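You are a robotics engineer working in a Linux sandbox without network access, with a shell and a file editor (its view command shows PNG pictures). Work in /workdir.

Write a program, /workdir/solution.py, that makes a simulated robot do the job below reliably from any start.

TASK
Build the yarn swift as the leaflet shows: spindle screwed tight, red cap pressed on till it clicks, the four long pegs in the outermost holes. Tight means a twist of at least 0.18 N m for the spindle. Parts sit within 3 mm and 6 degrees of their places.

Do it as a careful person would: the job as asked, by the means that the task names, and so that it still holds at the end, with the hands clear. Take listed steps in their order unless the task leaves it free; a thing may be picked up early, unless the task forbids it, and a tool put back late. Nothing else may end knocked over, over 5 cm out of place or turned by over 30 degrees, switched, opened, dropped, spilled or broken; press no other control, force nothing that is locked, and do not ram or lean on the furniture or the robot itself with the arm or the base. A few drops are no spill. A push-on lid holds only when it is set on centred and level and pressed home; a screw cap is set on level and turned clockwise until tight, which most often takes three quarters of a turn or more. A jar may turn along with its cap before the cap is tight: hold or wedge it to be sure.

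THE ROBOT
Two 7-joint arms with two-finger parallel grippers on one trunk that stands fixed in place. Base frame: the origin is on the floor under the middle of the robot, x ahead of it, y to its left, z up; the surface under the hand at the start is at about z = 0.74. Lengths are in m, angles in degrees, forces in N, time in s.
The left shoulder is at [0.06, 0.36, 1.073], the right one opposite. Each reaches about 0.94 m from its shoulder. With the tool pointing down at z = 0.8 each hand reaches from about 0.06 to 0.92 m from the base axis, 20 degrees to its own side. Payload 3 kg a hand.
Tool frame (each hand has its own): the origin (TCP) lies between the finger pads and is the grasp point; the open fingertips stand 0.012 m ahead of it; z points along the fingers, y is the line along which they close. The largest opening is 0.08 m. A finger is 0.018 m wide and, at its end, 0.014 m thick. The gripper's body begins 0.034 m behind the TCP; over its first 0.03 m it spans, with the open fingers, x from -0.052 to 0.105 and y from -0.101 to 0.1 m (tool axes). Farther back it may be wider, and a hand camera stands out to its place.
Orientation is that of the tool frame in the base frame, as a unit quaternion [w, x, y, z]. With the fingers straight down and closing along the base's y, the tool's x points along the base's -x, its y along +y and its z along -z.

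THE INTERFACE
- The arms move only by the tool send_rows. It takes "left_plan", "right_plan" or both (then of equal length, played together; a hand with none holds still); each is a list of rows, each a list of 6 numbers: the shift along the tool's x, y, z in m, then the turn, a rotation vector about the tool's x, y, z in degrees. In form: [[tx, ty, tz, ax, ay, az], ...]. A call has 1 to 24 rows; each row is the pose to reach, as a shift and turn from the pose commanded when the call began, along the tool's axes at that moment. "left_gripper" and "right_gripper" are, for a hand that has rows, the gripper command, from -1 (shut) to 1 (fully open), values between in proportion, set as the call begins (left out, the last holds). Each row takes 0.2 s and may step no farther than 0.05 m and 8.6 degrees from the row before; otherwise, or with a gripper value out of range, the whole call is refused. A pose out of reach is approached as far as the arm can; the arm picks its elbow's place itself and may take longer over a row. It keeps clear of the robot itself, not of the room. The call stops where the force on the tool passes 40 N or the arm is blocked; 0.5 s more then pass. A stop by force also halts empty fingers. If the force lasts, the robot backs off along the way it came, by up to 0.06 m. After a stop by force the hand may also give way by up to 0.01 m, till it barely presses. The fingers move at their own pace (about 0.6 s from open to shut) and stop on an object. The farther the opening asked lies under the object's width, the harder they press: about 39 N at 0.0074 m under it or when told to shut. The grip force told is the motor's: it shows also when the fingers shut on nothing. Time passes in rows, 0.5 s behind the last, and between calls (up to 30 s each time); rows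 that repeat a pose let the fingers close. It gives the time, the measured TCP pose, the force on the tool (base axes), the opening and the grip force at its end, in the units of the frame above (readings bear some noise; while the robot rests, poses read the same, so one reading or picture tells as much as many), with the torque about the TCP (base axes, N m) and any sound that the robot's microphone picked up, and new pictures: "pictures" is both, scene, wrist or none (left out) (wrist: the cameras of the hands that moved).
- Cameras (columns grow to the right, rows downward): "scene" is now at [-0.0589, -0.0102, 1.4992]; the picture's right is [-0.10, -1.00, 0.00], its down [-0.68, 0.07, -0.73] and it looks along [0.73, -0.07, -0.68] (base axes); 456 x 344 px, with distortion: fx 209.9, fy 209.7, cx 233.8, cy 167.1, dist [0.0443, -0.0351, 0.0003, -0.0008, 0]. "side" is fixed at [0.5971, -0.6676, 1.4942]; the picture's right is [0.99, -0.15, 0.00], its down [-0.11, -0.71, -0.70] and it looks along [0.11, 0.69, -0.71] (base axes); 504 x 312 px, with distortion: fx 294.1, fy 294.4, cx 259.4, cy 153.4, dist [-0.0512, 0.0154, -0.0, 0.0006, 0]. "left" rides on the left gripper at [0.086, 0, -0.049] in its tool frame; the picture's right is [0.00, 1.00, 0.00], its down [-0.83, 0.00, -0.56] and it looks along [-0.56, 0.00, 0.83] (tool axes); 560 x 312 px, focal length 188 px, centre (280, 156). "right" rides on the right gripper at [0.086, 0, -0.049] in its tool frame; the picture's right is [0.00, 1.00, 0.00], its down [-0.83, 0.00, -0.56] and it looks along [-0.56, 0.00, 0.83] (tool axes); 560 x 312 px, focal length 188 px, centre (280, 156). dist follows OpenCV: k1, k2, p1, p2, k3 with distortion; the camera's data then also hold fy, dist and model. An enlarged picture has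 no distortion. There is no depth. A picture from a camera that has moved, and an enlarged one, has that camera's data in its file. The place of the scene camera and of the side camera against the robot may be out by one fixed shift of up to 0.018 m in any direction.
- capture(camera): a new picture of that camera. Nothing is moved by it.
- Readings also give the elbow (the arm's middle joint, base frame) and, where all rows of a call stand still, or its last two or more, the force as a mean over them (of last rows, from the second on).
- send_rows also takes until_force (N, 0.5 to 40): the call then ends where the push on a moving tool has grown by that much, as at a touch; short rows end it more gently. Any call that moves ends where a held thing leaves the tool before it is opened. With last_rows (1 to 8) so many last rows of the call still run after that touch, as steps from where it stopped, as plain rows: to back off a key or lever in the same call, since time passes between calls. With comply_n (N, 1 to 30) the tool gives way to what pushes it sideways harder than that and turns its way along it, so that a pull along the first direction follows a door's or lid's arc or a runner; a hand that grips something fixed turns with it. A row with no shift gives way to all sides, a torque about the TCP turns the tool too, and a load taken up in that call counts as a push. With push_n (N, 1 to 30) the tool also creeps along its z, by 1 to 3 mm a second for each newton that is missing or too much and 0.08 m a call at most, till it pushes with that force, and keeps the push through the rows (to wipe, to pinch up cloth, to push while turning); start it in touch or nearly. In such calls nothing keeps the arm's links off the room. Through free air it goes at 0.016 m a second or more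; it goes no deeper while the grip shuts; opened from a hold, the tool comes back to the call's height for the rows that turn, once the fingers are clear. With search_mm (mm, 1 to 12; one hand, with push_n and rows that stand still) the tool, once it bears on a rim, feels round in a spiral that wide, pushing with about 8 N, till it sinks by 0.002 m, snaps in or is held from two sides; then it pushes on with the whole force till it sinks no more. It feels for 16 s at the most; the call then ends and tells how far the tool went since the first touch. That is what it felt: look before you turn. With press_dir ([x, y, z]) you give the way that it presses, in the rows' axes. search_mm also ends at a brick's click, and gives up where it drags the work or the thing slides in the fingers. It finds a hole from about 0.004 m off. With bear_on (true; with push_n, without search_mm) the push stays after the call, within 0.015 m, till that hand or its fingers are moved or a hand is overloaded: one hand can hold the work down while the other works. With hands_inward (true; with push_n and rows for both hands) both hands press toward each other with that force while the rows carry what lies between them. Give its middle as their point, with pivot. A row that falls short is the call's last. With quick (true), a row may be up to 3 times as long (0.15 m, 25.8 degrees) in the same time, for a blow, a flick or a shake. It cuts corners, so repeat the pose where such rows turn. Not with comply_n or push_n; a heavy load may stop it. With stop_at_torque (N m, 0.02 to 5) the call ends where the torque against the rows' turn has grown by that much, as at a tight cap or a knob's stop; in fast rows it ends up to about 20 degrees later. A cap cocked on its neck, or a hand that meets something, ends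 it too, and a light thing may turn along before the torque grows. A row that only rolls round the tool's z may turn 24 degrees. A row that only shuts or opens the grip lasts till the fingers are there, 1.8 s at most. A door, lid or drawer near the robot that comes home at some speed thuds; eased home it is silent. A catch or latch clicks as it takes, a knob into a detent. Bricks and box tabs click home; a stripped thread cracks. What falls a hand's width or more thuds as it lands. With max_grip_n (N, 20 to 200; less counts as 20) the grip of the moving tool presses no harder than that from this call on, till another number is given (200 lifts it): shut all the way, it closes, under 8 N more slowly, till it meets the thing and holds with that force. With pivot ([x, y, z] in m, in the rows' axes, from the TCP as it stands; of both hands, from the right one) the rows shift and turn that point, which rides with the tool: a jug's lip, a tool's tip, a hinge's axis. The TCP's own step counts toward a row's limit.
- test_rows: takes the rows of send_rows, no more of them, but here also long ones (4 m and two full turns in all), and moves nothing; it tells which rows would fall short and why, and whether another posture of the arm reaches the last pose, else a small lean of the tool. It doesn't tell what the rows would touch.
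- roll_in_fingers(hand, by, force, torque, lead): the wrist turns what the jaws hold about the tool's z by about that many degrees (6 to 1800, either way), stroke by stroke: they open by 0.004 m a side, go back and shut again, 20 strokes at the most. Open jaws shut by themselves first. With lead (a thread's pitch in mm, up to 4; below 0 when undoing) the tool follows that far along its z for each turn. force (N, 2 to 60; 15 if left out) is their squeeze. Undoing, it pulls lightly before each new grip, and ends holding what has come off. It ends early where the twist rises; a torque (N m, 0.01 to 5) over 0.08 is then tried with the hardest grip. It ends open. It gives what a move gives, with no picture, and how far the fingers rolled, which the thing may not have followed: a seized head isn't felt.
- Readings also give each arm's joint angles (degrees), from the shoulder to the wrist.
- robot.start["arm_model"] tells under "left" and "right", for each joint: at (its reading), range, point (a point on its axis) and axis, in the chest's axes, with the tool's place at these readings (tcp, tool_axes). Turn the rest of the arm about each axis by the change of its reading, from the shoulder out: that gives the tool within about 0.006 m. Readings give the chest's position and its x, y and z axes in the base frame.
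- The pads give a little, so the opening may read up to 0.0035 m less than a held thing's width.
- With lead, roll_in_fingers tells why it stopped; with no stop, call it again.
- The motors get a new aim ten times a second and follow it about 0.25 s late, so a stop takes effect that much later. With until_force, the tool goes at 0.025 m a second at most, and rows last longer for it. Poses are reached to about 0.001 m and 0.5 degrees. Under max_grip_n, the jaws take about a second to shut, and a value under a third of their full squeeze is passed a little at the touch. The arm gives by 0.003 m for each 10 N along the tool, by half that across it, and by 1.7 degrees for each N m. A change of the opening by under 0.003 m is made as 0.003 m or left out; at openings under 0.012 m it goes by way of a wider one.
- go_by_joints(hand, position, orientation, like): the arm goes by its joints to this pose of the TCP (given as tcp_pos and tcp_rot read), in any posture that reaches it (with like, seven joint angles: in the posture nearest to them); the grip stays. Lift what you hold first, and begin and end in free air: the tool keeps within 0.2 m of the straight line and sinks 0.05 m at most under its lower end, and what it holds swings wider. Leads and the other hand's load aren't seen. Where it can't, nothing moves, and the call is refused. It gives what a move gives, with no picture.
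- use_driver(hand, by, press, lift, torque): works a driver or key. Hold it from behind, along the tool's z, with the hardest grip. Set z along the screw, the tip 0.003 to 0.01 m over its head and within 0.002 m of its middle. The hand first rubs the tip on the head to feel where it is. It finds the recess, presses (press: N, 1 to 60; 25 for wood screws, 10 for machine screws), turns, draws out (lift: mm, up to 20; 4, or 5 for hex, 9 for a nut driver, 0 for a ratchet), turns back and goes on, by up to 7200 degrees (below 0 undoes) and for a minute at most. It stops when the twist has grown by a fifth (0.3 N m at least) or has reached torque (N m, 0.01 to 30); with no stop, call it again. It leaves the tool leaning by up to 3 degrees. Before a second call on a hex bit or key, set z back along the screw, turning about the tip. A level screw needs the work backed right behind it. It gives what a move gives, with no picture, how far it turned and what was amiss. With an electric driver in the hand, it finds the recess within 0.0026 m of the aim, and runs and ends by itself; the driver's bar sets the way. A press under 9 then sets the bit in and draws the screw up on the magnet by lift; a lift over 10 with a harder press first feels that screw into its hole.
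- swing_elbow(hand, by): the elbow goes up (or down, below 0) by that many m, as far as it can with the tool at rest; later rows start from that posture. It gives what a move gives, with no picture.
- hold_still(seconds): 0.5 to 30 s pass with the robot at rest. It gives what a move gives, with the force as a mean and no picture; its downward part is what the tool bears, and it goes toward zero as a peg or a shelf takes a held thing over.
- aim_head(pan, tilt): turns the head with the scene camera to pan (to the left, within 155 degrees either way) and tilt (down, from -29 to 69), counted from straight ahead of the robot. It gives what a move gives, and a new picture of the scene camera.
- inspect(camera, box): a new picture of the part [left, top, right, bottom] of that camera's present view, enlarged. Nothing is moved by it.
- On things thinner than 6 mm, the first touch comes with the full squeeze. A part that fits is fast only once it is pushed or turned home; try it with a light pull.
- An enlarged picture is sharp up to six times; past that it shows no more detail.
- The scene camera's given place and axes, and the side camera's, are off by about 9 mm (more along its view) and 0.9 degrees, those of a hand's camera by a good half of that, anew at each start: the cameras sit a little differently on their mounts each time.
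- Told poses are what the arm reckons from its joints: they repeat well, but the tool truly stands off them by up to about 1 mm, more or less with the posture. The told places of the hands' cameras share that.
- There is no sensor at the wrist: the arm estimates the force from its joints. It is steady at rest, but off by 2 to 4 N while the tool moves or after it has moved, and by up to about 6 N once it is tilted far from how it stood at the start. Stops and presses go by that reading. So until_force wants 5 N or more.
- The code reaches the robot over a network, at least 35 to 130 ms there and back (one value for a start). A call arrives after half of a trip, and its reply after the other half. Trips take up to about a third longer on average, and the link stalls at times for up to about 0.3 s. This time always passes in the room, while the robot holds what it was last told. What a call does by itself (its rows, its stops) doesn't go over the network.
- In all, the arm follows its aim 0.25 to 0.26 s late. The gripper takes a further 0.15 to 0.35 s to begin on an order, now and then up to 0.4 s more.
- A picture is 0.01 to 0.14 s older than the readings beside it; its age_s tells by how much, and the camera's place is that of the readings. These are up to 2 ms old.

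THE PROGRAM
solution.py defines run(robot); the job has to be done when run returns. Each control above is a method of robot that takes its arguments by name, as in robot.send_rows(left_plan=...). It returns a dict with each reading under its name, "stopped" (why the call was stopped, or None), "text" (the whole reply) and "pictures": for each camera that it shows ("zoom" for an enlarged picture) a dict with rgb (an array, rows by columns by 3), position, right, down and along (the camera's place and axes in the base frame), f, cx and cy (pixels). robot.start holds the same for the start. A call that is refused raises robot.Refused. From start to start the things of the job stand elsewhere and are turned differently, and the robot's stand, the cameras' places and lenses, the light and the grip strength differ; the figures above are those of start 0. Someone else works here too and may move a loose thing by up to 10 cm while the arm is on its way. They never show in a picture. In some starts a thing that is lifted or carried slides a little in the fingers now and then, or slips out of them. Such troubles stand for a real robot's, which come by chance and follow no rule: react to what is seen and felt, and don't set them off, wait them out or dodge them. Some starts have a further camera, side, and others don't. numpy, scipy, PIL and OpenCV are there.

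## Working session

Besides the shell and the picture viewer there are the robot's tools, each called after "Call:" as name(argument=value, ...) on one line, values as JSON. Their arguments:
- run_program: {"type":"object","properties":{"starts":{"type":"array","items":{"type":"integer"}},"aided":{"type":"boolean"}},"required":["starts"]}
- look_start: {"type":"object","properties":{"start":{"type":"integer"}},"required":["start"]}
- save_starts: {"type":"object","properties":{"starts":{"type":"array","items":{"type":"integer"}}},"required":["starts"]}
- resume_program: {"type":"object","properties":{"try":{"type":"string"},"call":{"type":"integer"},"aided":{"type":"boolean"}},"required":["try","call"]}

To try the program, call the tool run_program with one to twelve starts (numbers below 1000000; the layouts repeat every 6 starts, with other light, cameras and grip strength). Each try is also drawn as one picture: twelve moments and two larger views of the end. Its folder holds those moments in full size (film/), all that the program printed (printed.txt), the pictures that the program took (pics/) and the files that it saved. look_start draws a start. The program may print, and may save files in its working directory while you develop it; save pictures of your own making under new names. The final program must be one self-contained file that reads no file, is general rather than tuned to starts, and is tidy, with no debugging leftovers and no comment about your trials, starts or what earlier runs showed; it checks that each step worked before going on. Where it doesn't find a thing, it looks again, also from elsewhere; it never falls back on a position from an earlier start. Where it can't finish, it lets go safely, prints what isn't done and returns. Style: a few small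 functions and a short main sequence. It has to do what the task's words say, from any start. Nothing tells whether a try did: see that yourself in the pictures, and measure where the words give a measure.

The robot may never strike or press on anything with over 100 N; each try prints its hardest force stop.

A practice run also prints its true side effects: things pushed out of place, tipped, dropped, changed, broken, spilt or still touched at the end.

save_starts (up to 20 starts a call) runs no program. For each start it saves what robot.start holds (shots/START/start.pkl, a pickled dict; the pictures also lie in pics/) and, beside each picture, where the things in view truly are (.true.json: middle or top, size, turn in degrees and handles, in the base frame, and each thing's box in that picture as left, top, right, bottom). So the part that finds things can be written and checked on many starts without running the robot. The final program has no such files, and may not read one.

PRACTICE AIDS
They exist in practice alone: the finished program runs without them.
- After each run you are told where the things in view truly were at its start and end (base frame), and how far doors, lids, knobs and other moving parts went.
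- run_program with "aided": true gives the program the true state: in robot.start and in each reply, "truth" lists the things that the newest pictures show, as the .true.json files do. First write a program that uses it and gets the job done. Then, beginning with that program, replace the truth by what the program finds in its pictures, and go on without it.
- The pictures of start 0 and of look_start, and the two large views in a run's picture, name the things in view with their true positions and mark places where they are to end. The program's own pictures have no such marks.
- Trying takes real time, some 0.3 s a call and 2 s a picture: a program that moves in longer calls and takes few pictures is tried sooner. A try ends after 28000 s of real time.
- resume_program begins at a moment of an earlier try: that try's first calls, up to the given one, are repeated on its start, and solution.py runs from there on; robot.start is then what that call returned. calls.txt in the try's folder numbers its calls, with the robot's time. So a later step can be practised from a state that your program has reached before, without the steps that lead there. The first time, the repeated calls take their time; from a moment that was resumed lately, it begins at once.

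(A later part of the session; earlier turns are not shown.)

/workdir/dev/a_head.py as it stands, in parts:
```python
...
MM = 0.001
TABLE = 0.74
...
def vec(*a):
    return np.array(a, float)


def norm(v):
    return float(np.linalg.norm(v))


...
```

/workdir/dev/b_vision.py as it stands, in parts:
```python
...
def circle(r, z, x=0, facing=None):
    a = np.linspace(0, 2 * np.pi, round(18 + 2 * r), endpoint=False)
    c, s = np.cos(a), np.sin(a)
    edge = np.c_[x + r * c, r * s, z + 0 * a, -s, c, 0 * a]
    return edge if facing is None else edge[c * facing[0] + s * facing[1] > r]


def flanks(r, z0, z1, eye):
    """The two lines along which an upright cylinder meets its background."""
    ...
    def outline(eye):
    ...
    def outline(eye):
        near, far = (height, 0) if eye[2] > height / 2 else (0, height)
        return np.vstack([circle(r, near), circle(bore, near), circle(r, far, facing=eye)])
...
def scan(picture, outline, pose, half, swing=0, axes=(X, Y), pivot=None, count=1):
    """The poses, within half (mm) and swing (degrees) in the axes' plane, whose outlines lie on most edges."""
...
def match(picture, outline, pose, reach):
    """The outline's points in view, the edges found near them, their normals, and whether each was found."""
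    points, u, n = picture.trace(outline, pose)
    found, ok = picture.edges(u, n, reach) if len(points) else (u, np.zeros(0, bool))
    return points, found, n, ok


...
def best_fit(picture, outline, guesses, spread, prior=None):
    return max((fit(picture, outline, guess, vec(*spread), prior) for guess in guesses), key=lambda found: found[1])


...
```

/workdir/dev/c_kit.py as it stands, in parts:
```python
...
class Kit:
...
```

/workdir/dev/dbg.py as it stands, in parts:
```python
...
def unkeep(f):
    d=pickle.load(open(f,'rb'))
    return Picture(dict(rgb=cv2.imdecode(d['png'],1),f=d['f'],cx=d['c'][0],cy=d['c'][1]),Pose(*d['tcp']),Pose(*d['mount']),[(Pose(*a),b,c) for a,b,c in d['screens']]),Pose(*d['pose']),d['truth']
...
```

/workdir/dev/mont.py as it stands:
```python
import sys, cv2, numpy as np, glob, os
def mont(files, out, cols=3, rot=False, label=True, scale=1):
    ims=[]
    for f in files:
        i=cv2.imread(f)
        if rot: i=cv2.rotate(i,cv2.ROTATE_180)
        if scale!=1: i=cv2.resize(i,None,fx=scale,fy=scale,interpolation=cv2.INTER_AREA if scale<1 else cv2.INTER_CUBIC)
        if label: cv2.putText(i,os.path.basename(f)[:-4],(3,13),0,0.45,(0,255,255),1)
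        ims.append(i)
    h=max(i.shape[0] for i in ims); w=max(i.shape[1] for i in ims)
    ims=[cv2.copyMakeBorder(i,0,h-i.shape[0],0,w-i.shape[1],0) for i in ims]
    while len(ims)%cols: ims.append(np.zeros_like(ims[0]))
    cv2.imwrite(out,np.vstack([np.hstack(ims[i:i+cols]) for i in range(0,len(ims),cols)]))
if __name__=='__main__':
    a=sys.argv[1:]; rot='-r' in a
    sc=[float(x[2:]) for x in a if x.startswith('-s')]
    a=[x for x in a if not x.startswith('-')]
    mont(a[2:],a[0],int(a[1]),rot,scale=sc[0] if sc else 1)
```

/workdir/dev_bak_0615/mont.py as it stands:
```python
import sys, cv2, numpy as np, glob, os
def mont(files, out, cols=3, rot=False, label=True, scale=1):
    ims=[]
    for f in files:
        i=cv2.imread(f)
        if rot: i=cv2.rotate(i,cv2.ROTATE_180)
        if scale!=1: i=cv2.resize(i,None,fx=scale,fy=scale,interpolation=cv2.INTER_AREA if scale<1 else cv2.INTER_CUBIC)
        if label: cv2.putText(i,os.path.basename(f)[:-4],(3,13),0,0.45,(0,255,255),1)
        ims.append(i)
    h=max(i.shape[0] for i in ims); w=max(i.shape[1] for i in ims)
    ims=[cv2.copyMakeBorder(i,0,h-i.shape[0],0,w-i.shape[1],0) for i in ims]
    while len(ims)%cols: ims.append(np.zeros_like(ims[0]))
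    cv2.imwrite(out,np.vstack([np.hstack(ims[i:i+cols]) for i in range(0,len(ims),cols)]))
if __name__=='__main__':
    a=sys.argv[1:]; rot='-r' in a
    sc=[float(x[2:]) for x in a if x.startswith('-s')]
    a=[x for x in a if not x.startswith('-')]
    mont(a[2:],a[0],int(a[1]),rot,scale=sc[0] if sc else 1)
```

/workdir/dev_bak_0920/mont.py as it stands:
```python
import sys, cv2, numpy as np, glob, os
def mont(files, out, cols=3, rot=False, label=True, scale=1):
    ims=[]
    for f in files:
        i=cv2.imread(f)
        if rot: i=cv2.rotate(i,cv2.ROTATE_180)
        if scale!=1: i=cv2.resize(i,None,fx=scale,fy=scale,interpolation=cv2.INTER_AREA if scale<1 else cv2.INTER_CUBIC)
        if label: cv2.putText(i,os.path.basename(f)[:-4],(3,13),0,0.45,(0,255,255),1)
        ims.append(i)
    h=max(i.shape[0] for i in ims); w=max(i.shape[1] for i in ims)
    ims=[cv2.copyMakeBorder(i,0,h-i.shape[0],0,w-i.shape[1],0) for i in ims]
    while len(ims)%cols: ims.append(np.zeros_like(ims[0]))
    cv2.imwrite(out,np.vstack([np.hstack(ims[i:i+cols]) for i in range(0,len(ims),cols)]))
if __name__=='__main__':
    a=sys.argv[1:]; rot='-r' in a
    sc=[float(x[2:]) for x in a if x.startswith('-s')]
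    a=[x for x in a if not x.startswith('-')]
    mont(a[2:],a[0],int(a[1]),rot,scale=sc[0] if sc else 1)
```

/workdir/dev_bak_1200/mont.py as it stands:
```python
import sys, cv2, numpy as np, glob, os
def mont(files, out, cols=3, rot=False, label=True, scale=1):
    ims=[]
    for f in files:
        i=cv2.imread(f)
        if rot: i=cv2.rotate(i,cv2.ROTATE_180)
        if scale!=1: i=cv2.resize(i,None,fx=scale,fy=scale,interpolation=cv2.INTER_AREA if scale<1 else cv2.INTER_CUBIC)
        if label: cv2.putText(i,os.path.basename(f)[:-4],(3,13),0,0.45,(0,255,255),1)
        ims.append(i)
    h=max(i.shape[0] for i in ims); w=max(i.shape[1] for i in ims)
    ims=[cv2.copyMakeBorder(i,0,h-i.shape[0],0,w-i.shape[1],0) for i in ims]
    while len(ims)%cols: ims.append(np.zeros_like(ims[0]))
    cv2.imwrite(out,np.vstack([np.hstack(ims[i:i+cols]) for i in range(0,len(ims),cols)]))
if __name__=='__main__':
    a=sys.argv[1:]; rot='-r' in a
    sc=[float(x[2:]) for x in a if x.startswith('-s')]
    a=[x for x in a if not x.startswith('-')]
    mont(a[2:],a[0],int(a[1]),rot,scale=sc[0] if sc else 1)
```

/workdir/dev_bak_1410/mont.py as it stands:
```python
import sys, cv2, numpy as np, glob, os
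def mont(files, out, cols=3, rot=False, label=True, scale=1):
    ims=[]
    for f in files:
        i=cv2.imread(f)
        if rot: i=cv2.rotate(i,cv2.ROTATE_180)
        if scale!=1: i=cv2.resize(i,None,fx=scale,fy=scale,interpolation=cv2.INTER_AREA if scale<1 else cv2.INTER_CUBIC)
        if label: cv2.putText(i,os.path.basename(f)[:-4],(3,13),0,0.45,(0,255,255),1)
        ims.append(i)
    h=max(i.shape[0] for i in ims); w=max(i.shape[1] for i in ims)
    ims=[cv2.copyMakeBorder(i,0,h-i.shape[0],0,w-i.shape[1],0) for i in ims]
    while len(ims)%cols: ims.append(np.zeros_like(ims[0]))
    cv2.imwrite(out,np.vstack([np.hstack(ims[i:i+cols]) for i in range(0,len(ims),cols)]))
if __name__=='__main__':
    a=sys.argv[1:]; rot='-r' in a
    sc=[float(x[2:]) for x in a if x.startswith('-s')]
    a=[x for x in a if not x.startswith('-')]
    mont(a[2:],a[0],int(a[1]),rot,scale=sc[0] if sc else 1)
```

```bash
cd /workdir; awk '$1>=75 && $1<=88' runs/061_start20/joints.txt | cut -d']' -f2-; echo; awk '$1>=108 && $1<=124' runs/061_start20/joints.txt | cut -d']' -f2-; grep -n "" runs/061_start22/printed.txt | sed -n '/CHECKPOINT dark/,/CHECKPOINT pale/p' | cut -c1-420 | grep -vE "fit [0-9]+ (parts board|peg holder)"
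```

```text
 [0.6393 0.0305 0.8058] 0
 [0.6388 0.03   0.787 ] 0
 [ 0.6393 -0.0292  0.7809] 0
 [ 0.5976 -0.03    0.7867] 0
 [ 0.5976 -0.0305  0.7756] 1
 [ 0.5976 -0.0249  0.7761] 0
 [ 0.5975 -0.0208  0.7729] 0
 [ 0.5963 -0.0213  0.7675] 0
 [ 0.6353 -0.0213  0.7654] 0
 [ 0.6362 -0.0211  0.7654] 0
 [ 0.637  -0.0207  0.7881] 0
 [0.6241 0.1062 0.9595] 0

 [0.6408 0.0405 0.8071] 1
 [0.6404 0.0404 0.79  ] 1
 [ 0.6408 -0.0199  0.7846] 0
 [ 0.5985 -0.0196  0.7905] 0
 [ 0.5982 -0.0201  0.7796] 0
 [ 0.5989 -0.0155  0.7795] 1
 [ 0.5979 -0.0104  0.7769] 0
 [ 0.5972 -0.012   0.7706] 0
 [ 0.6364 -0.0109  0.7671] 0
 [ 0.6411 -0.0112  0.7675] 0
 [ 0.6499 -0.0115  0.7678] 0
 [ 0.6494 -0.0114  0.7603] 0
 [ 0.6494 -0.0114  0.7603] 0
 [ 0.65   -0.0116  0.8347] 0
73:CHECKPOINT dark 356
74:  fit 47 pale arm q=0.98 (0.5711 -0.4398 0.7405 yaw 90.26 lean 0.06) true [0.571, -0.441] bot 0.740 yaw -90.0 tilt 0
75:  fit 48 held pale arm q=0.97 (0.7214 -0.0634 0.8523 yaw -135.69 lean 0.38) true [0.721, -0.064] bot 0.850 yaw 44.0 tilt 0
76:  fit 49 held pale arm q=0.96 (0.7218 -0.0633 0.8311 yaw -135.69 lean 0.20) true [0.722, -0.064] bot 0.830 yaw 44.0 tilt 0
77:  fit 50 dark arm q=0.87 (0.6792 -0.0207 0.7909 yaw 134.39 lean 0.00) true [0.679, -0.021] bot 0.791 yaw -46.0 tilt 0
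78:   eased 13 23.9:0 23.5:0 23.0:1 21.6:2 21.2:1 20.3:0 19.8:-1 18.7:-1 16.9:2 16.2:3 15.8:4 14.3:5* 14.5:3 12.8:5* 11.7:0 9.8:1 9.5:0 8.4:0 7.6:2 7.4:2 7.0:4 7.0:5* 7.0:1 7.0:3 7.0:4 6.9:5 7.0:6* 7.0:3 7.0:7* 7.1:3 7.1:6 6.9:7* 7.2:4 7.0:5 7.0:8* 6.9:4 6.9:6 7.0:8* 7.0:6 6.9:7* 7.0:2 7.1:3 7.1:8* 7.1:5 7.0:5 7.0:6 7.0:8* 7.1:6 7.0:8* 6.8:6 7.2:5 7.1:4 7.0:8*
79:pale arm: the pale arm does not go down
80:CHECKPOINT trouble425 425
92:  fit 62 dark arm q=0.86 (0.6773 -0.0211 0.7914 yaw 135.69 lean 0.35) true [0.677, -0.023] bot 0.791 yaw -45.0 tilt 0 find
93:  fit 63 held pale arm q=0.98 (0.6347 0.0221 0.8537 yaw 45.91 lean 3.54) true [0.635, 0.02] bot 0.840 yaw -134.0 tilt 3
94:  fit 64 held pale arm q=0.97 (0.6346 0.0207 0.8311 yaw 45.46 lean 0.13) true [0.635, 0.02] bot 0.831 yaw -135.0 tilt 0
95:  fit 65 dark arm q=0.81 (0.6774 -0.0220 0.7909 yaw 135.32 lean 0.08) true [0.677, -0.023] bot 0.791 yaw -45.0 tilt 0
96:   eased 1 25.4:0 24.4:1 23.2:1 22.5:1 22.1:0 21.7:0 20.2:-1 19.7:-0 18.5:-0 16.8:-0 16.2:4 16.0:6* 16.0:4 11.9:0 10.3:-1 9.5:-0 8.2:1 7.6:0 7.3:0 6.3:0 5.5:0 4.8:0 2.2:-2 0.8:0
97:  fit 66 pale arm q=0.94 (0.6771 -0.0217 0.7916 yaw 45.19 lean 0.08) true [0.677, -0.023] bot 0.791 yaw -135.0 tilt 0
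98:CHECKPOINT pale 481
```

```bash
cd /workdir; grep -n "" runs/061_start23/printed.txt | sed -n '/CHECKPOINT dark/,/CHECKPOINT washer/p' | cut -c1-200 | grep -vE "fit [0-9]+ (parts board|peg holder)" | head -70;  grep -n "" runs/061_start25/printed.txt | sed -n '/CHECKPOINT p2/,/CHECKPOINT foot/p' | cut -c1-200 | grep -vE "fit [0-9]+ (parts board|peg holder)"
```

```text
75:CHECKPOINT dark 382
76:  fit 46 pale arm q=0.98 (0.5708 -0.4397 0.7398 yaw 90.20 lean 0.02) true [0.571, -0.44] bot 0.740 yaw -90.0 tilt 0
77:  fit 47 held pale arm q=0.97 (0.7038 -0.0785 0.8472 yaw -156.49 lean 3.79) true [0.703, -0.079] bot 0.833 yaw 23.0 tilt 4
78:  fit 48 held pale arm q=0.97 (0.7037 -0.0796 0.8313 yaw -156.49 lean 0.45) true [0.704, -0.079] bot 0.831 yaw 23.0 tilt 0
79:  fit 49 dark arm q=0.82 (0.6801 -0.0241 0.7904 yaw 113.26 lean 0.14) true [0.68, -0.024] bot 0.791 yaw -67.0 tilt 0
80:   eased 0 24.6:0 24.2:1 23.5:-1 22.2:0 21.5:-1 20.8:0 20.4:1 19.2:0 17.5:-0 15.9:-0 13.1:-1 11.5:-0 8.9:-0 8.6:-2 7.9:0 6.6:-1 6.1:-1 5.4:0 4.7:-0 2.0:0 0.8:-0
81:  fit 50 pale arm q=0.92 (0.6800 -0.0239 0.7908 yaw -156.92 lean 0.16) true [0.68, -0.024] bot 0.791 yaw 23.0 tilt 0
82:CHECKPOINT pale 421
83:  fit 51 top washer q=0.69 (0.8821 -0.3997 0.7716 yaw -58.61 lean 0.01) true [0.883, -0.399] bot 0.772 yaw -60.0 tilt 0
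84:  fit 52 held top washer q=0.88 (0.6511 -0.0221 0.8492 yaw -59.78 lean 1.60) true [0.652, -0.023] bot 0.850 yaw -61.0 tilt 0
85:  fit 53 held top washer q=0.84 (0.6529 -0.0222 0.8310 yaw -59.80 lean 0.37) true [0.654, -0.023] bot 0.832 yaw -61.0 tilt 1
86:  fit 54 pale arm q=0.39 (0.6786 -0.0242 0.7907 yaw -157.15 lean 0.06) true [0.68, -0.024] bot 0.791 yaw 23.0 tilt 0
87:top washer: the pale arm is not seen where it should be
88:CHECKPOINT trouble436 436
95:  fit 61 dark arm q=0.77 (0.6802 -0.0243 0.7905 yaw 113.26 lean 0.34) true [0.68, -0.024] bot 0.791 yaw -67.0 tilt 0 find
96:  fit 62 pale arm q=0.96 (0.6799 -0.0245 0.7909 yaw -157.05 lean 0.39) true [0.68, -0.024] bot 0.791 yaw 23.0 tilt 0 find
97:  fit 63 held top washer q=0.82 (0.6529 -0.0225 0.8521 yaw -59.83 lean 0.68) true [0.654, -0.023] bot 0.852 yaw -56.0 tilt 1
98:  fit 64 held top washer q=0.93 (0.6535 -0.0225 0.8318 yaw -59.88 lean 0.76) true [0.654, -0.023] bot 0.833 yaw -56.0 tilt 1
99:  fit 65 pale arm q=0.36 (0.6787 -0.0241 0.7906 yaw -157.02 lean 0.46) true [0.68, -0.024] bot 0.791 yaw 23.0 tilt 0
100:top washer: the pale arm is not seen where it should be
101:CHECKPOINT trouble461 461
102:  fit 66 held top washer q=0.84 (0.8818 -0.3999 0.8122 yaw -58.66 lean 0.78) true [0.882, -0.4] bot 0.813 yaw -55.0 tilt 1
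103:   eased 0 20.3:0 20.2:-0 19.1:-0 17.9:1 17.2:0 16.1:1 15.2:0 14.9:1 13.6:-1 13.4:-0 12.1:0 11.0:2 11.0:1 10.8:1 9.1:2 7.9:0 6.2:0 4.8:0 2.6:1 0.3:-0
106:  fit 69 dark arm q=0.79 (0.6803 -0.0243 0.7907 yaw 113.14 lean 0.46) true [0.68, -0.024] bot 0.791 yaw -67.0 tilt 0 find
107:  fit 70 pale arm q=0.94 (0.6802 -0.0245 0.7908 yaw -157.05 lean 0.82) true [0.68, -0.024] bot 0.791 yaw 23.0 tilt 0 find
108:  fit 71 top washer q=0.86 (0.8841 -0.4002 0.7667 yaw -66.78 lean 1.78) true [0.882, -0.4] bot 0.772 yaw -54.0 tilt 0 find
109:  fit 72 dark arm q=0.88 (0.6798 -0.0237 0.7904 yaw 113.30 lean 0.38) true [0.68, -0.024] bot 0.791 yaw -67.0 tilt 0
110:  fit 73 dark arm q=0.91 (0.6791 -0.0241 0.7907 yaw 138.71 lean 0.06) true [0.68, -0.024] bot 0.791 yaw -42.0 tilt 0
111:  fit 74 dark arm q=0.91 (0.6793 -0.0240 0.7908 yaw 138.65 lean 0.04) true [0.68, -0.024] bot 0.791 yaw -42.0 tilt 0
112:  fit 75 dark arm q=0.95 (0.6788 -0.0243 0.7905 yaw 163.87 lean 0.05) true [0.679, -0.024] bot 0.791 yaw -17.0 tilt 0
113:  fit 76 pale arm q=0.95 (0.6799 -0.0238 0.7909 yaw -106.86 lean 0.83) true [0.679, -0.024] bot 0.791 yaw 73.0 tilt 0
114:  fit 77 pale arm q=0.95 (0.6798 -0.0239 0.7909 yaw -82.00 lean 0.06) true [0.679, -0.024] bot 0.791 yaw 98.0 tilt 0
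115:  fit 78 pale arm q=0.95 (0.6799 -0.0235 0.7909 yaw -81.97 lean 0.03) true [0.679, -0.024] bot 0.791 yaw 98.0 tilt 0
116:  fit 79 pale arm q=0.95 (0.6802 -0.0237 0.7908 yaw -56.95 lean 0.09) true [0.68, -0.024] bot 0.791 yaw 123.0 tilt 0
117:top washer: the top washer lies where no hand can grip it
118:CHECKPOINT trouble545 545
123:  fit 84 dark arm q=0.97 (0.6793 -0.0246 0.7902 yaw -147.70 lean 0.54) true [0.68, -0.024] bot 0.791 yaw 32.0 tilt 0 find
124:  fit 85 top washer q=0.83 (0.8842 -0.3998 0.7660 yaw -100.77 lean 1.54) true [0.882, -0.4] bot 0.772 yaw -54.0 tilt 0 find
125:  fit 86 dark arm q=0.80 (0.6795 -0.0242 0.7904 yaw -148.10 lean 0.51) true [0.68, -0.024] bot 0.791 yaw 32.0 tilt 0
126:  fit 87 dark arm q=0.95 (0.6795 -0.0242 0.7903 yaw -123.00 lean 0.04) true [0.68, -0.024] bot 0.791 yaw 57.0 tilt 0
127:  fit 88 dark arm q=0.95 (0.6794 -0.0238 0.7903 yaw -123.03 lean 0.09) true [0.68, -0.024] bot 0.791 yaw 57.0 tilt 0
128:  fit 89 dark arm q=0.73 (0.6795 -0.0235 0.7901 yaw -98.28 lean 0.01) true [0.68, -0.024] bot 0.791 yaw 82.0 tilt 0
129:  fit 90 dark arm q=0.95 (0.6802 -0.0239 0.7901 yaw -97.63 lean 0.14) true [0.68, -0.024] bot 0.791 yaw 82.0 tilt 0
130:  fit 91 dark arm q=0.95 (0.6803 -0.0241 0.7902 yaw -72.51 lean 0.15) true [0.68, -0.024] bot 0.791 yaw 107.0 tilt 0
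131:  fit 92 dark arm q=0.95 (0.6802 -0.0242 0.7902 yaw -72.49 lean 0.25) true [0.68, -0.024] bot 0.791 yaw 107.0 tilt 0
132:  fit 93 dark arm q=0.95 (0.6803 -0.0239 0.7904 yaw -46.98 lean 0.16) true [0.68, -0.024] bot 0.791 yaw 133.0 tilt 0
133:top washer: the top washer lies where no hand can grip it
134:CHECKPOINT trouble604 604
141:  fit 100 dark arm q=0.79 (0.6794 -0.0245 0.7904 yaw -47.21 lean 0.49) true [0.68, -0.024] bot 0.791 yaw 133.0 tilt 0 find
142:  fit 101 top washer q=0.86 (0.8828 -0.4007 0.7697 yaw -41.05 lean 0.46) true [0.882, -0.4] bot 0.772 yaw -54.0 tilt 0 find
143:  fit 102 dark arm q=0.73 (0.6797 -0.0248 0.7904 yaw -47.68 lean 0.48) true [0.68, -0.024] bot 0.791 yaw 133.0 tilt 0
144:  fit 103 dark arm q=0.93 (0.6800 -0.0245 0.7903 yaw -22.52 lean 0.10) true [0.68, -0.024] bot 0.791 yaw 158.0 tilt 0
145:  fit 104 dark arm q=0.94 (0.6798 -0.0244 0.7902 yaw -22.53 lean 0.15) true [0.68, -0.024] bot 0.791 yaw 158.0 tilt 0
146:  fit 105 dark arm q=0.95 (0.6793 -0.0246 0.7903 yaw 2.13 lean 0.10) true [0.679, -0.024] bot 0.791 yaw -178.0 tilt 0
147:  fit 106 dark arm q=0.95 (0.6794 -0.0247 0.7903 yaw 2.16 lean 0.20) true [0.679, -0.024] bot 0.791 yaw -178.0 tilt 0
148:  fit 107 dark arm q=0.95 (0.6793 -0.0242 0.7904 yaw 27.44 lean 0.09) true [0.679, -0.024] bot 0.791 yaw -152.0 tilt 0
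149:  fit 108 dark arm q=0.95 (0.6790 -0.0243 0.7903 yaw 27.43 lean 0.17) true [0.679, -0.024] bot 0.791 yaw -152.0 tilt 0
150:  fit 109 dark arm q=0.95 (0.6790 -0.0242 0.7904 yaw 52.24 lean 0.09) true [0.679, -0.024] bot 0.791 yaw -127.0 tilt 0
151:top washer: the top washer lies where no hand can grip it
152:CHECKPOINT trouble665 665
155:  fit 112 dark arm q=0.77 (0.6786 -0.0244 0.7906 yaw 52.74 lean 0.35) true [0.679, -0.024] bot 0.791 yaw -127.0 tilt 0 find
156:  fit 113 top washer q=0.83 (0.8826 -0.4007 0.7702 yaw -33.71 lean 3.24) true [0.882, -0.4] bot 0.772 yaw -54.0 tilt 0 find
157:  fit 114 top washer q=0.73 (0.8806 -0.4003 0.7685 yaw -38.71 lean 2.32) true [0.882, -0.4] bot 0.772 yaw -54.0 tilt 0
158:  fit 115 top washer q=0.88 (0.8813 -0.3995 0.7688 yaw -38.82 lean 2.32) true [0.882, -0.4] bot 0.772 yaw -54.0 tilt 0
159:  fit 116 held top washer q=0.88 (0.6595 -0.0045 0.8545 yaw -40.02 lean 3.39) true [0.66, -0.006] bot 0.855 yaw -56.0 tilt 3
160:  fit 117 held top washer q=0.87 (0.6601 -0.0046 0.8315 yaw -40.10 lean 0.12) true [0.66, -0.005] bot 0.833 yaw -56.0 tilt 1
161:  fit 118 pale arm q=0.52 (0.6787 -0.0240 0.7907 yaw 142.10 lean 0.11) true [0.679, -0.024] bot 0.791 yaw -38.0 tilt 0
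162:   eased 2 17.8:0 15.5:0 14.6:1 13.4:0 13.2:1 12.0:1 11.7:4 11.5:4 11.6:5* 11.9:1 11.6:3 9.2:1 7.8:2 6.1:3 5.9:6*
163:  fit 119 top washer q=0.56 (0.6783 -0.0227 0.8077 yaw -40.00 lean 0.03) true [0.679, -0.024] bot 0.807 yaw -56.0 tilt 0
164:CHECKPOINT washer 716
19:CHECKPOINT p2 47
20:  fit 14 swift foot q=0.98 (0.7692 -0.0365 0.7400 yaw 85.50 lean 0.06) true [0.769, -0.037] bot 0.740 yaw -95.0 tilt 0
21:  fit 15 held swift foot q=0.00 (0.6745 -0.0305 0.7417 yaw 89.80 lean 2.00) true [0.674, 0.024] bot 0.745 yaw -90.0 tilt 0
22:  fit 16 held swift foot q=0.29 (0.6753 -0.0162 0.7413 yaw 89.82 lean 3.79) true [0.674, 0.024] bot 0.745 yaw -90.0 tilt 0 wide
23:swift foot: the swift foot is not seen in the fingers
24:CHECKPOINT trouble57 57
31:  fit 23 dark arm q=0.61 (0.6400 -0.4421 0.7402 yaw 90.05 lean 0.09) true [0.64, -0.44] bot 0.740 yaw -90.0 tilt 0 ['0.61']
32:  fit 24 dark arm q=0.22 (0.6409 -0.6583 0.7385 yaw 90.40 lean 0.16) true [0.64, -0.44] bot 0.740 yaw -90.0 tilt 0 ['0.22']
33:  fit 25 dark arm q=0.21 (0.6264 0.7353 0.7409 yaw -0.04 lean 0.08) true [0.64, -0.44] bot 0.740 yaw -90.0 tilt 0 ['0.21']
34:  fit 26 pale arm q=0.47 (0.5735 -0.4416 0.7405 yaw 89.67 lean 1.20) true [0.574, -0.44] bot 0.740 yaw -90.0 tilt 0 ['0.47']
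35:  fit 27 pale arm q=0.46 (0.5736 -0.4416 0.7405 yaw 89.67 lean 1.15) true [0.574, -0.44] bot 0.740 yaw -90.0 tilt 0 ['0.46']
36:  fit 28 pale arm q=0.09 (0.7235 -0.4548 0.7383 yaw 1.97 lean 0.07) true [0.574, -0.44] bot 0.740 yaw -90.0 tilt 0 ['0.09']
38:  fit 30 cross foot q=0.93 (0.8086 0.1662 0.7380 yaw 176.97 lean 0.50) true [0.809, 0.166] bot 0.740 yaw -3.0 tilt 0 ['0.53', '0.93']
41:  fit 33 cross foot q=0.19 (0.6451 -0.3935 0.7416 yaw 90.14 lean 0.12) true [0.809, 0.166] bot 0.740 yaw -3.0 tilt 0 ['0.08', '0.19']
42:  fit 34 held swift foot q=0.00 (0.6734 -0.0315 0.7436 yaw 90.13 lean 1.02) true [0.674, 0.023] bot 0.740 yaw -90.0 tilt 1
43:  fit 35 held swift foot q=0.29 (0.6743 -0.0174 0.7407 yaw 89.51 lean 3.33) true [0.674, 0.023] bot 0.740 yaw -90.0 tilt 1 wide
44:  fit 36 held swift foot q=0.90 (0.6731 0.0231 0.7425 yaw 90.16 lean 1.05) true [0.674, 0.023] bot 0.740 yaw -90.0 tilt 1 wide
45:  fit 37 swift foot q=0.98 (0.6738 -0.0299 0.7396 yaw 90.27 lean 0.13) true [0.674, -0.03] bot 0.740 yaw -90.0 tilt 0
46:CHECKPOINT foot 93
```

```bash
cd /workdir; python dev/mont.py pics/a.png 2 runs/061_start23/fit054.jpg runs/061_start23/fit118.jpg runs/061_start23/fit119.jpg runs/061_start23/fit071.jpg; cat dev/stats.py | head -30; python dev/stats.py 061
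```

```text
import sys,glob,re,collections,numpy as np
S=collections.defaultdict(list)
for r in sys.argv[1:]:
  for f in glob.glob('/workdir/runs/%s_*/printed.txt'%r):
    for l in open(f):
        m=re.match(r'\s+fit (\d+) (.*) q=([\d.]+) \(([-\d.]+) ([-\d.]+) ([-\d.]+) yaw.*?\)(.*)',l)
        if not m: continue
        kind='find' if 'find' in m[7] else 'ident' if "['" in m[7] else 'wide' if 'wide' in m[7] else ''
        S[(re.sub(r' \d','',m[2]),kind)].append((float(m[3]),f.split('/')[3][:3]+'s'+f.split('_start')[1].split('/')[0]+'#'+m[1]))
for k,v in sorted(S.items()):
    v.sort(); print('%-28s n=%3d med %.2f low:'%(' '.join(k),len(v),v[len(v)//2][0]),' '.join('%.2f(%s)'%x for x in v if 0.35<x[0]<0.66)[:150])
bearing washer               n= 18 med 0.87 low: 
cross foot                   n= 40 med 0.95 low: 0.45(061s20#60) 0.56(061s24#32) 0.60(061s20#35) 0.65(061s23#27)
cross foot find              n= 11 med 0.95 low: 
cross foot ident             n= 10 med 0.82 low: 0.36(061s22#7) 0.62(061s22#6)
dark arm                     n= 89 med 0.95 low: 
dark arm find                n=  6 med 0.79 low: 
dark arm ident               n= 19 med 0.96 low: 0.61(061s25#23)
held bearing washer          n= 12 med 0.90 low: 
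held cross foot              n= 15 med 0.94 low: 
held dark arm                n= 19 med 0.94 low: 
held dark arm wide           n=  1 med 0.98 low: 
held pale arm                n= 18 med 0.97 low: 
held red cap                 n= 10 med 0.94 low: 
held skein peg               n= 40 med 0.81 low: 0.52(061s24#86) 0.62(061s23#129)
held skein peg wide          n=  1 med 0.64 low: 0.64(061s24#87)
held spacer ring             n= 12 med 0.88 low: 
held spindle                 n= 12 med 0.76 low: 0.62(061s24#29) 0.63(061s20#31) 0.65(061s23#23)
held spindle wide            n=  9 med 0.88 low: 
held swift foot              n=  7 med 0.81 low: 
held swift foot wide         n=  3 med 0.29 low: 
held top washer              n= 15 med 0.84 low: 
held yarn end peg            n= 10 med 0.77 low: 
held yarn end peg wide       n=  4 med 0.90 low: 
hole in the dark arm         n= 15 med 0.80 low: 
hole in the pale arm         n= 20 med 0.93 low: 
pale arm                     n= 52 med 0.95 low: 0.36(061s23#65) 0.39(061s23#54) 0.52(061s23#118) 0.55(061s24#59) 0.57(061s22#70) 0.59(061s21#54)
pale arm find                n=  2 med 0.96 low: 
pale arm ident               n= 32 med 0.79 low: 0.46(061s25#27) 0.47(061s25#26) 0.62(061s20#108) 0.62(061s20#144) 0.62(061s20#145)
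parts board ident            n= 53 med 0.45 low: 0.42(061s20#140) 0.43(061s20#84) 0.44(061s24#3) 0.45(061s20#139) 0.46(061s24#2) 0.47(061s20#83) 0.48(061s25#21) 0.49(061s20#104) 0.49(061s25#17) 0.57(
peg holder ident             n= 48 med 0.82 low: 0.36(061s23#97) 0.37(061s23#60) 0.45(061s21#7) 0.53(061s23#98) 0.63(061s23#81) 0.65(061s23#6)
red cap                      n=  5 med 0.82 low: 
skein peg                    n= 55 med 0.86 low: 0.62(061s24#89) 0.65(061s22#83)
spacer ring                  n= 18 med 0.83 low: 
spindle                      n= 18 med 0.72 low: 0.63(061s22#34) 0.65(061s20#70)
swift foot                   n= 19 med 0.94 low: 
swift foot find              n=  1 med 0.86 low: 
swift foot ident             n=  7 med 0.98 low: 
top washer                   n= 12 med 0.78 low: 0.55(061s21#51) 0.56(061s23#119)
top washer find              n=  4 med 0.86 low: 
yarn end peg                 n= 10 med 0.71 low: 0.60(061s24#99) 0.65(061s22#114)
```

View /workdir/pics/a.png

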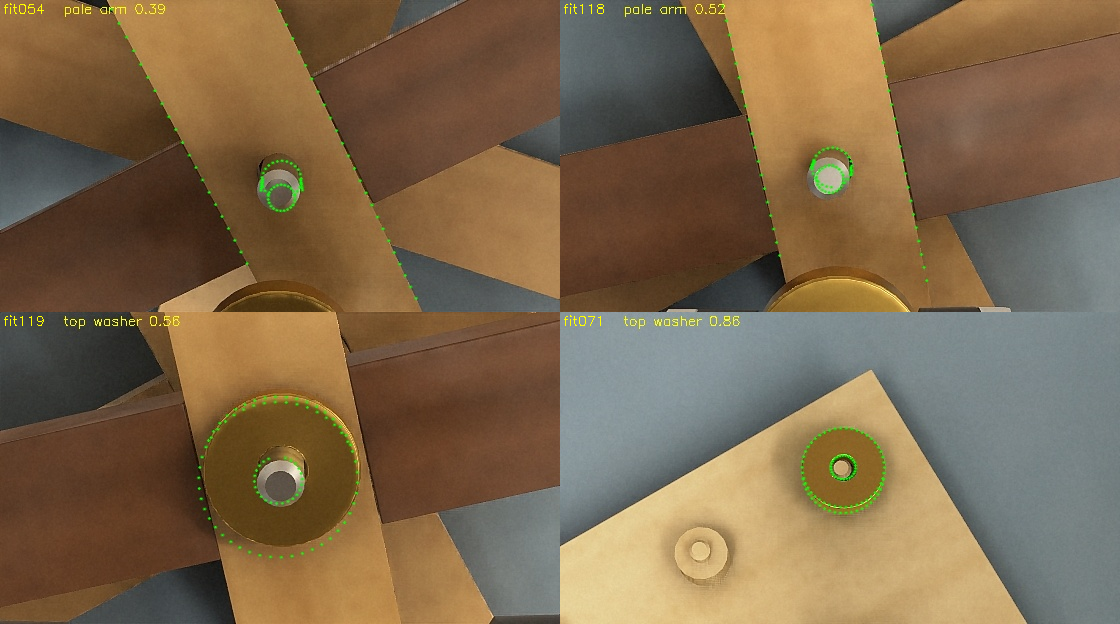

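```bash
cd /workdir; python dev/mont.py pics/a.png 2 runs/061_start24/fit032.jpg runs/061_start20/fit035.jpg runs/061_start21/fit051.jpg runs/061_start24/fit086.jpg runs/061_start24/fit099.jpg runs/061_start24/fit089.jpg runs/061_start22/fit034.jpg runs/061_start24/fit029.jpg; grep -hE "fit (32|86|87|99|89|29) " runs/061_start24/printed.txt; grep -h "fit 51 " runs/061_start21/printed.txt;  grep -h "fit 34 " runs/061_start22/printed.txt
```

```text
  fit 29 held spindle q=0.62 (0.6526 -0.0251 0.7906 yaw -89.85 lean 0.52) true [0.653, -0.025] bot 0.790 yaw -91.0 tilt 0
  fit 32 cross foot q=0.56 (0.6790 -0.0223 0.7395 yaw -0.35 lean 0.04) true [0.679, -0.022] bot 0.740 yaw -1.0 tilt 0
  fit 86 held skein peg 3 q=0.52 (0.6840 0.1635 0.8164 yaw 100.13 lean 0.56) true [0.684, 0.164] bot 0.817 yaw 14.0 tilt 0
  fit 87 held skein peg 3 q=0.64 (0.6840 0.1636 0.8163 yaw 100.13 lean 0.42) true [0.684, 0.164] bot 0.817 yaw 14.0 tilt 0 wide
  fit 89 skein peg 3 q=0.62 (0.6801 0.1885 0.7949 yaw 100.00 lean 0.59) true [0.681, 0.188] bot 0.793 yaw 14.0 tilt 2
  fit 99 yarn end peg q=0.60 (0.7118 0.2809 0.7458 yaw 2.57 lean 1.02) true [0.712, 0.281] bot 0.746 yaw -87.0 tilt 0
  fit 51 top washer q=0.55 (0.8402 -0.3611 0.7718 yaw -99.53 lean 0.01) true [0.841, -0.361] bot 0.772 yaw -99.0 tilt 0
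  fit 34 spindle q=0.63 (0.6787 -0.0214 0.7421 yaw 0.00 lean 0.17) true [0.679, -0.022] bot 0.742 yaw -107.0 tilt 0
```

View /workdir/pics/a.png

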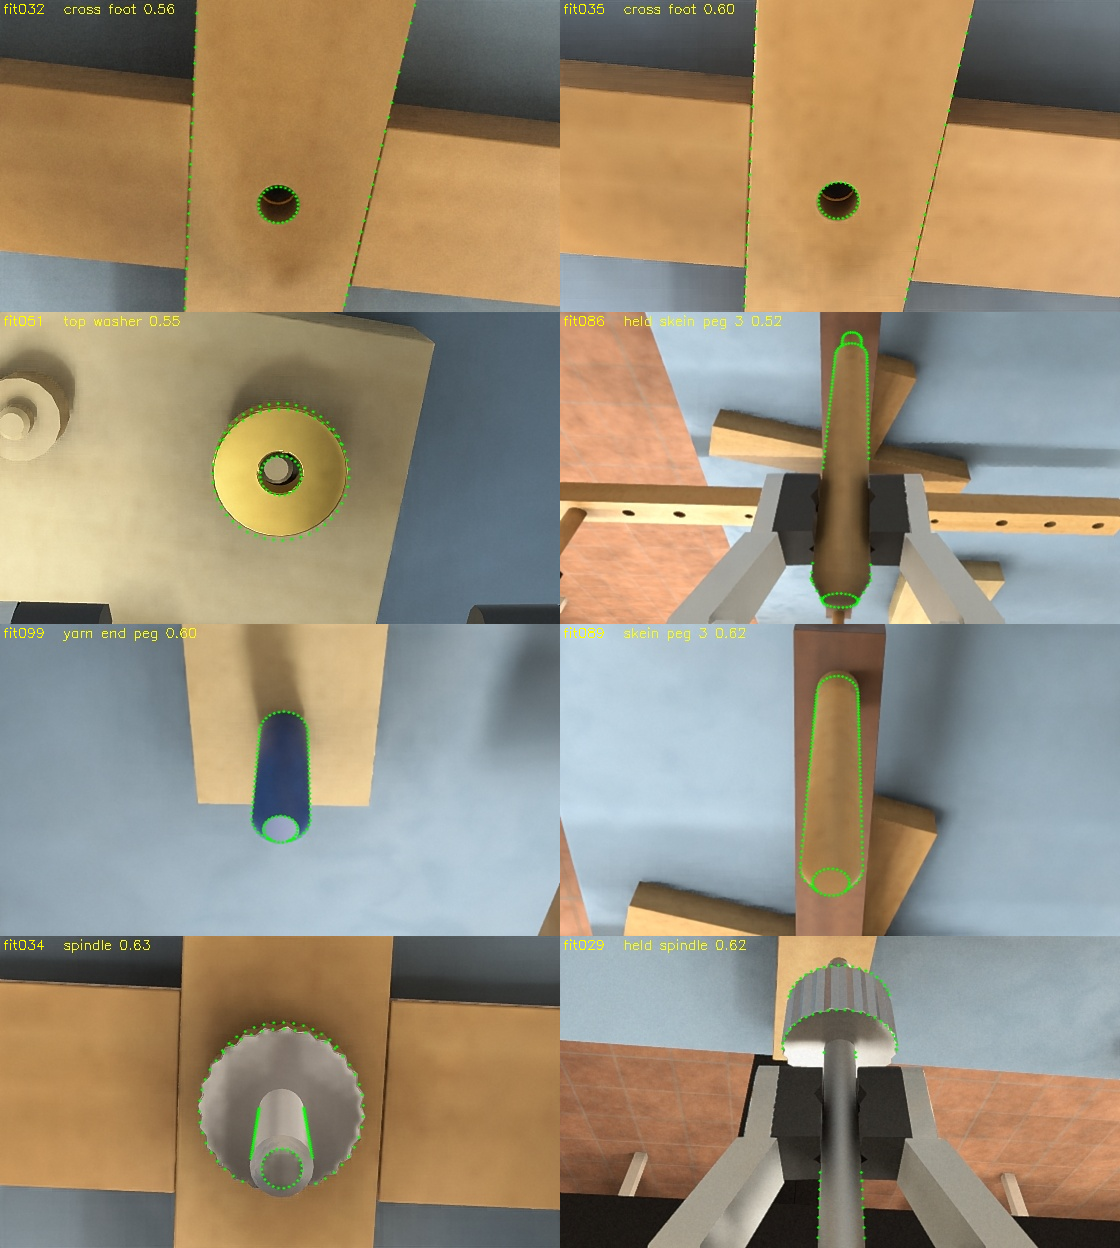

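```bash
cd /workdir; cat dev/off.py; cat > /tmp/t.py <<'EOF'
exec(open('/workdir/dev/off.py').read())
import re,glob
K=Kit()
def ws(extra):
    def w(outline,z0,z1):
        return lambda eye: np.vstack([outline(eye), flanks(4, z0, z1 - 2.5, eye), circle(extra[0], z1)]+([circle(4,z1-extra[1])] if extra[1] else []))
    return w
res={}
for d in sorted(glob.glob('runs/061*'))+sorted(glob.glob('runs/059*')):
    L=[l for l in open(d+'/printed.txt') if l.startswith('  fit')]
    for a,l in zip(L,L[1:]):
        m=re.match(r'\s+fit (\d+) (.*) q=([\d.]+).*true \[([-\d.]+), ([-\d.]+)\]',l)
        if not m or 'held' not in a or 'held' in l or 'find' in l or "['" in l: continue
        name=m[2]
        if name not in('spindle','spacer ring','bearing washer','pale arm','dark arm'): continue
        t=next(t for t in K.things if t.name==name)
        pic,pose,truth=unkeep(d+'/fit%03d.pkl'%int(m[1]))
        if pose.p[2]<0.76 and name!='spindle': continue
        if name=='spindle' and pose.p[2]>0.744: continue
        out=[]
        for ex in ((2.5,0),(2.5,1.5),(2.7,1.4),(2.7,0)):
            w=ws(ex)
            o=w(collar,34,79.5) if name=='spindle' else w(t.outline,t.size[2]/MM+1,81.5-(pose.p[2]-TABLE)/MM)
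            half=6 if t.is_round else 12
            g=scan(pic,o,pose,half,0 if t.is_round else 4,pivot=pose.p)
            p,q=best_fit(pic,o,g,(9,9,.5,.2,.2,3))
            e=norm(p.p[:2]-vec(float(m[4]),float(m[5])))/MM
            res.setdefault((name,ex),[]).append((q,e))
for k,v in res.items():
    v=np.array(v); print(k,len(v),'q min %.2f med %.2f  err mean %.2f max %.2f'%(v[:,0].min(),np.median(v[:,0]),v[:,1].mean(),v[:,1].max()))
EOF
python /tmp/t.py
```

```text
import json,pickle,glob,sys
src=''.join(open('/workdir/dev/%s.py'%n).read() for n in 'a_head b_vision c_kit d_hand e_bench f_steps g_main dbg'.split())
exec(src)
np.set_printoptions(precision=4, suppress=True, linewidth=170)
class R: pass
def bench(start):
    r=R(); r.start=pickle.load(open('/workdir/shots/%d/start.pkl'%start,'rb'))
    b=Bench(r); T={}
    for f in sum([glob.glob('/workdir/shots/%d/pics/*.true.json'%k) for k in range(start%6,20,6)],[]):
        j=json.load(open(f)); j=j['things'] if isinstance(j,dict) else j
        for t in j: T[(t['name'],tuple(t['centre']))]=t
    def get(n): return [t for t in T.values() if t['name']==n]
    def P(t,dy=0): return flat(*t['centre'][:2],TABLE,t['yaw']+dy)
    for th,n in ((b.foot,'swift foot'),(b.cross,'cross foot'),(b.dark,'dark swift arm'),(b.pale,'pale swift arm'),(b.board,'parts board')):
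        th.pose=P(get(n)[0])
    bl=get('yarn end peg')[0]; b.holder.pose=P(bl,90)*Pose((0.09,0,0))
    for t in b.things:
        if t.tray: t.pose=t.tray.pose*t.slot
    b.edge=0.534
    return b
('spindle', (2.5, 0)) 7 q min 0.63 med 0.69  err mean 0.59 max 0.85
('spindle', (2.5, 1.5)) 7 q min 0.72 med 0.76  err mean 0.60 max 0.87
('spindle', (2.7, 1.4)) 7 q min 0.67 med 0.71  err mean 0.58 max 0.86
('spindle', (2.7, 0)) 7 q min 0.56 med 0.65  err mean 0.59 max 0.86
('spacer ring', (2.5, 0)) 7 q min 0.76 med 0.84  err mean 0.60 max 1.24
('spacer ring', (2.5, 1.5)) 7 q min 0.77 med 0.86  err mean 0.60 max 1.16
('spacer ring', (2.7, 1.4)) 7 q min 0.81 med 0.85  err mean 0.61 max 1.25
('spacer ring', (2.7, 0)) 7 q min 0.75 med 0.85  err mean 0.60 max 1.25
('bearing washer', (2.5, 0)) 6 q min 0.73 med 0.79  err mean 0.93 max 1.23
('bearing washer', (2.5, 1.5)) 6 q min 0.75 med 0.79  err mean 0.99 max 1.35
('bearing washer', (2.7, 1.4)) 6 q min 0.75 med 0.83  err mean 0.91 max 1.32
('bearing washer', (2.7, 0)) 6 q min 0.74 med 0.80  err mean 0.90 max 1.30
('dark arm', (2.5, 0)) 7 q min 0.67 med 0.82  err mean 0.50 max 1.11
('dark arm', (2.5, 1.5)) 7 q min 0.67 med 0.84  err mean 0.48 max 0.99
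('dark arm', (2.7, 1.4)) 7 q min 0.68 med 0.85  err mean 0.47 max 0.98
('dark arm', (2.7, 0)) 7 q min 0.67 med 0.81  err mean 0.50 max 1.11
('pale arm', (2.5, 0)) 16 q min 0.36 med 0.72  err mean 0.75 max 1.63
('pale arm', (2.5, 1.5)) 16 q min 0.56 med 0.82  err mean 0.61 max 1.59
('pale arm', (2.7, 1.4)) 16 q min 0.62 med 0.81  err mean 0.62 max 1.58
('pale arm', (2.7, 0)) 16 q min 0.25 med 0.70  err mean 0.74 max 1.63
```

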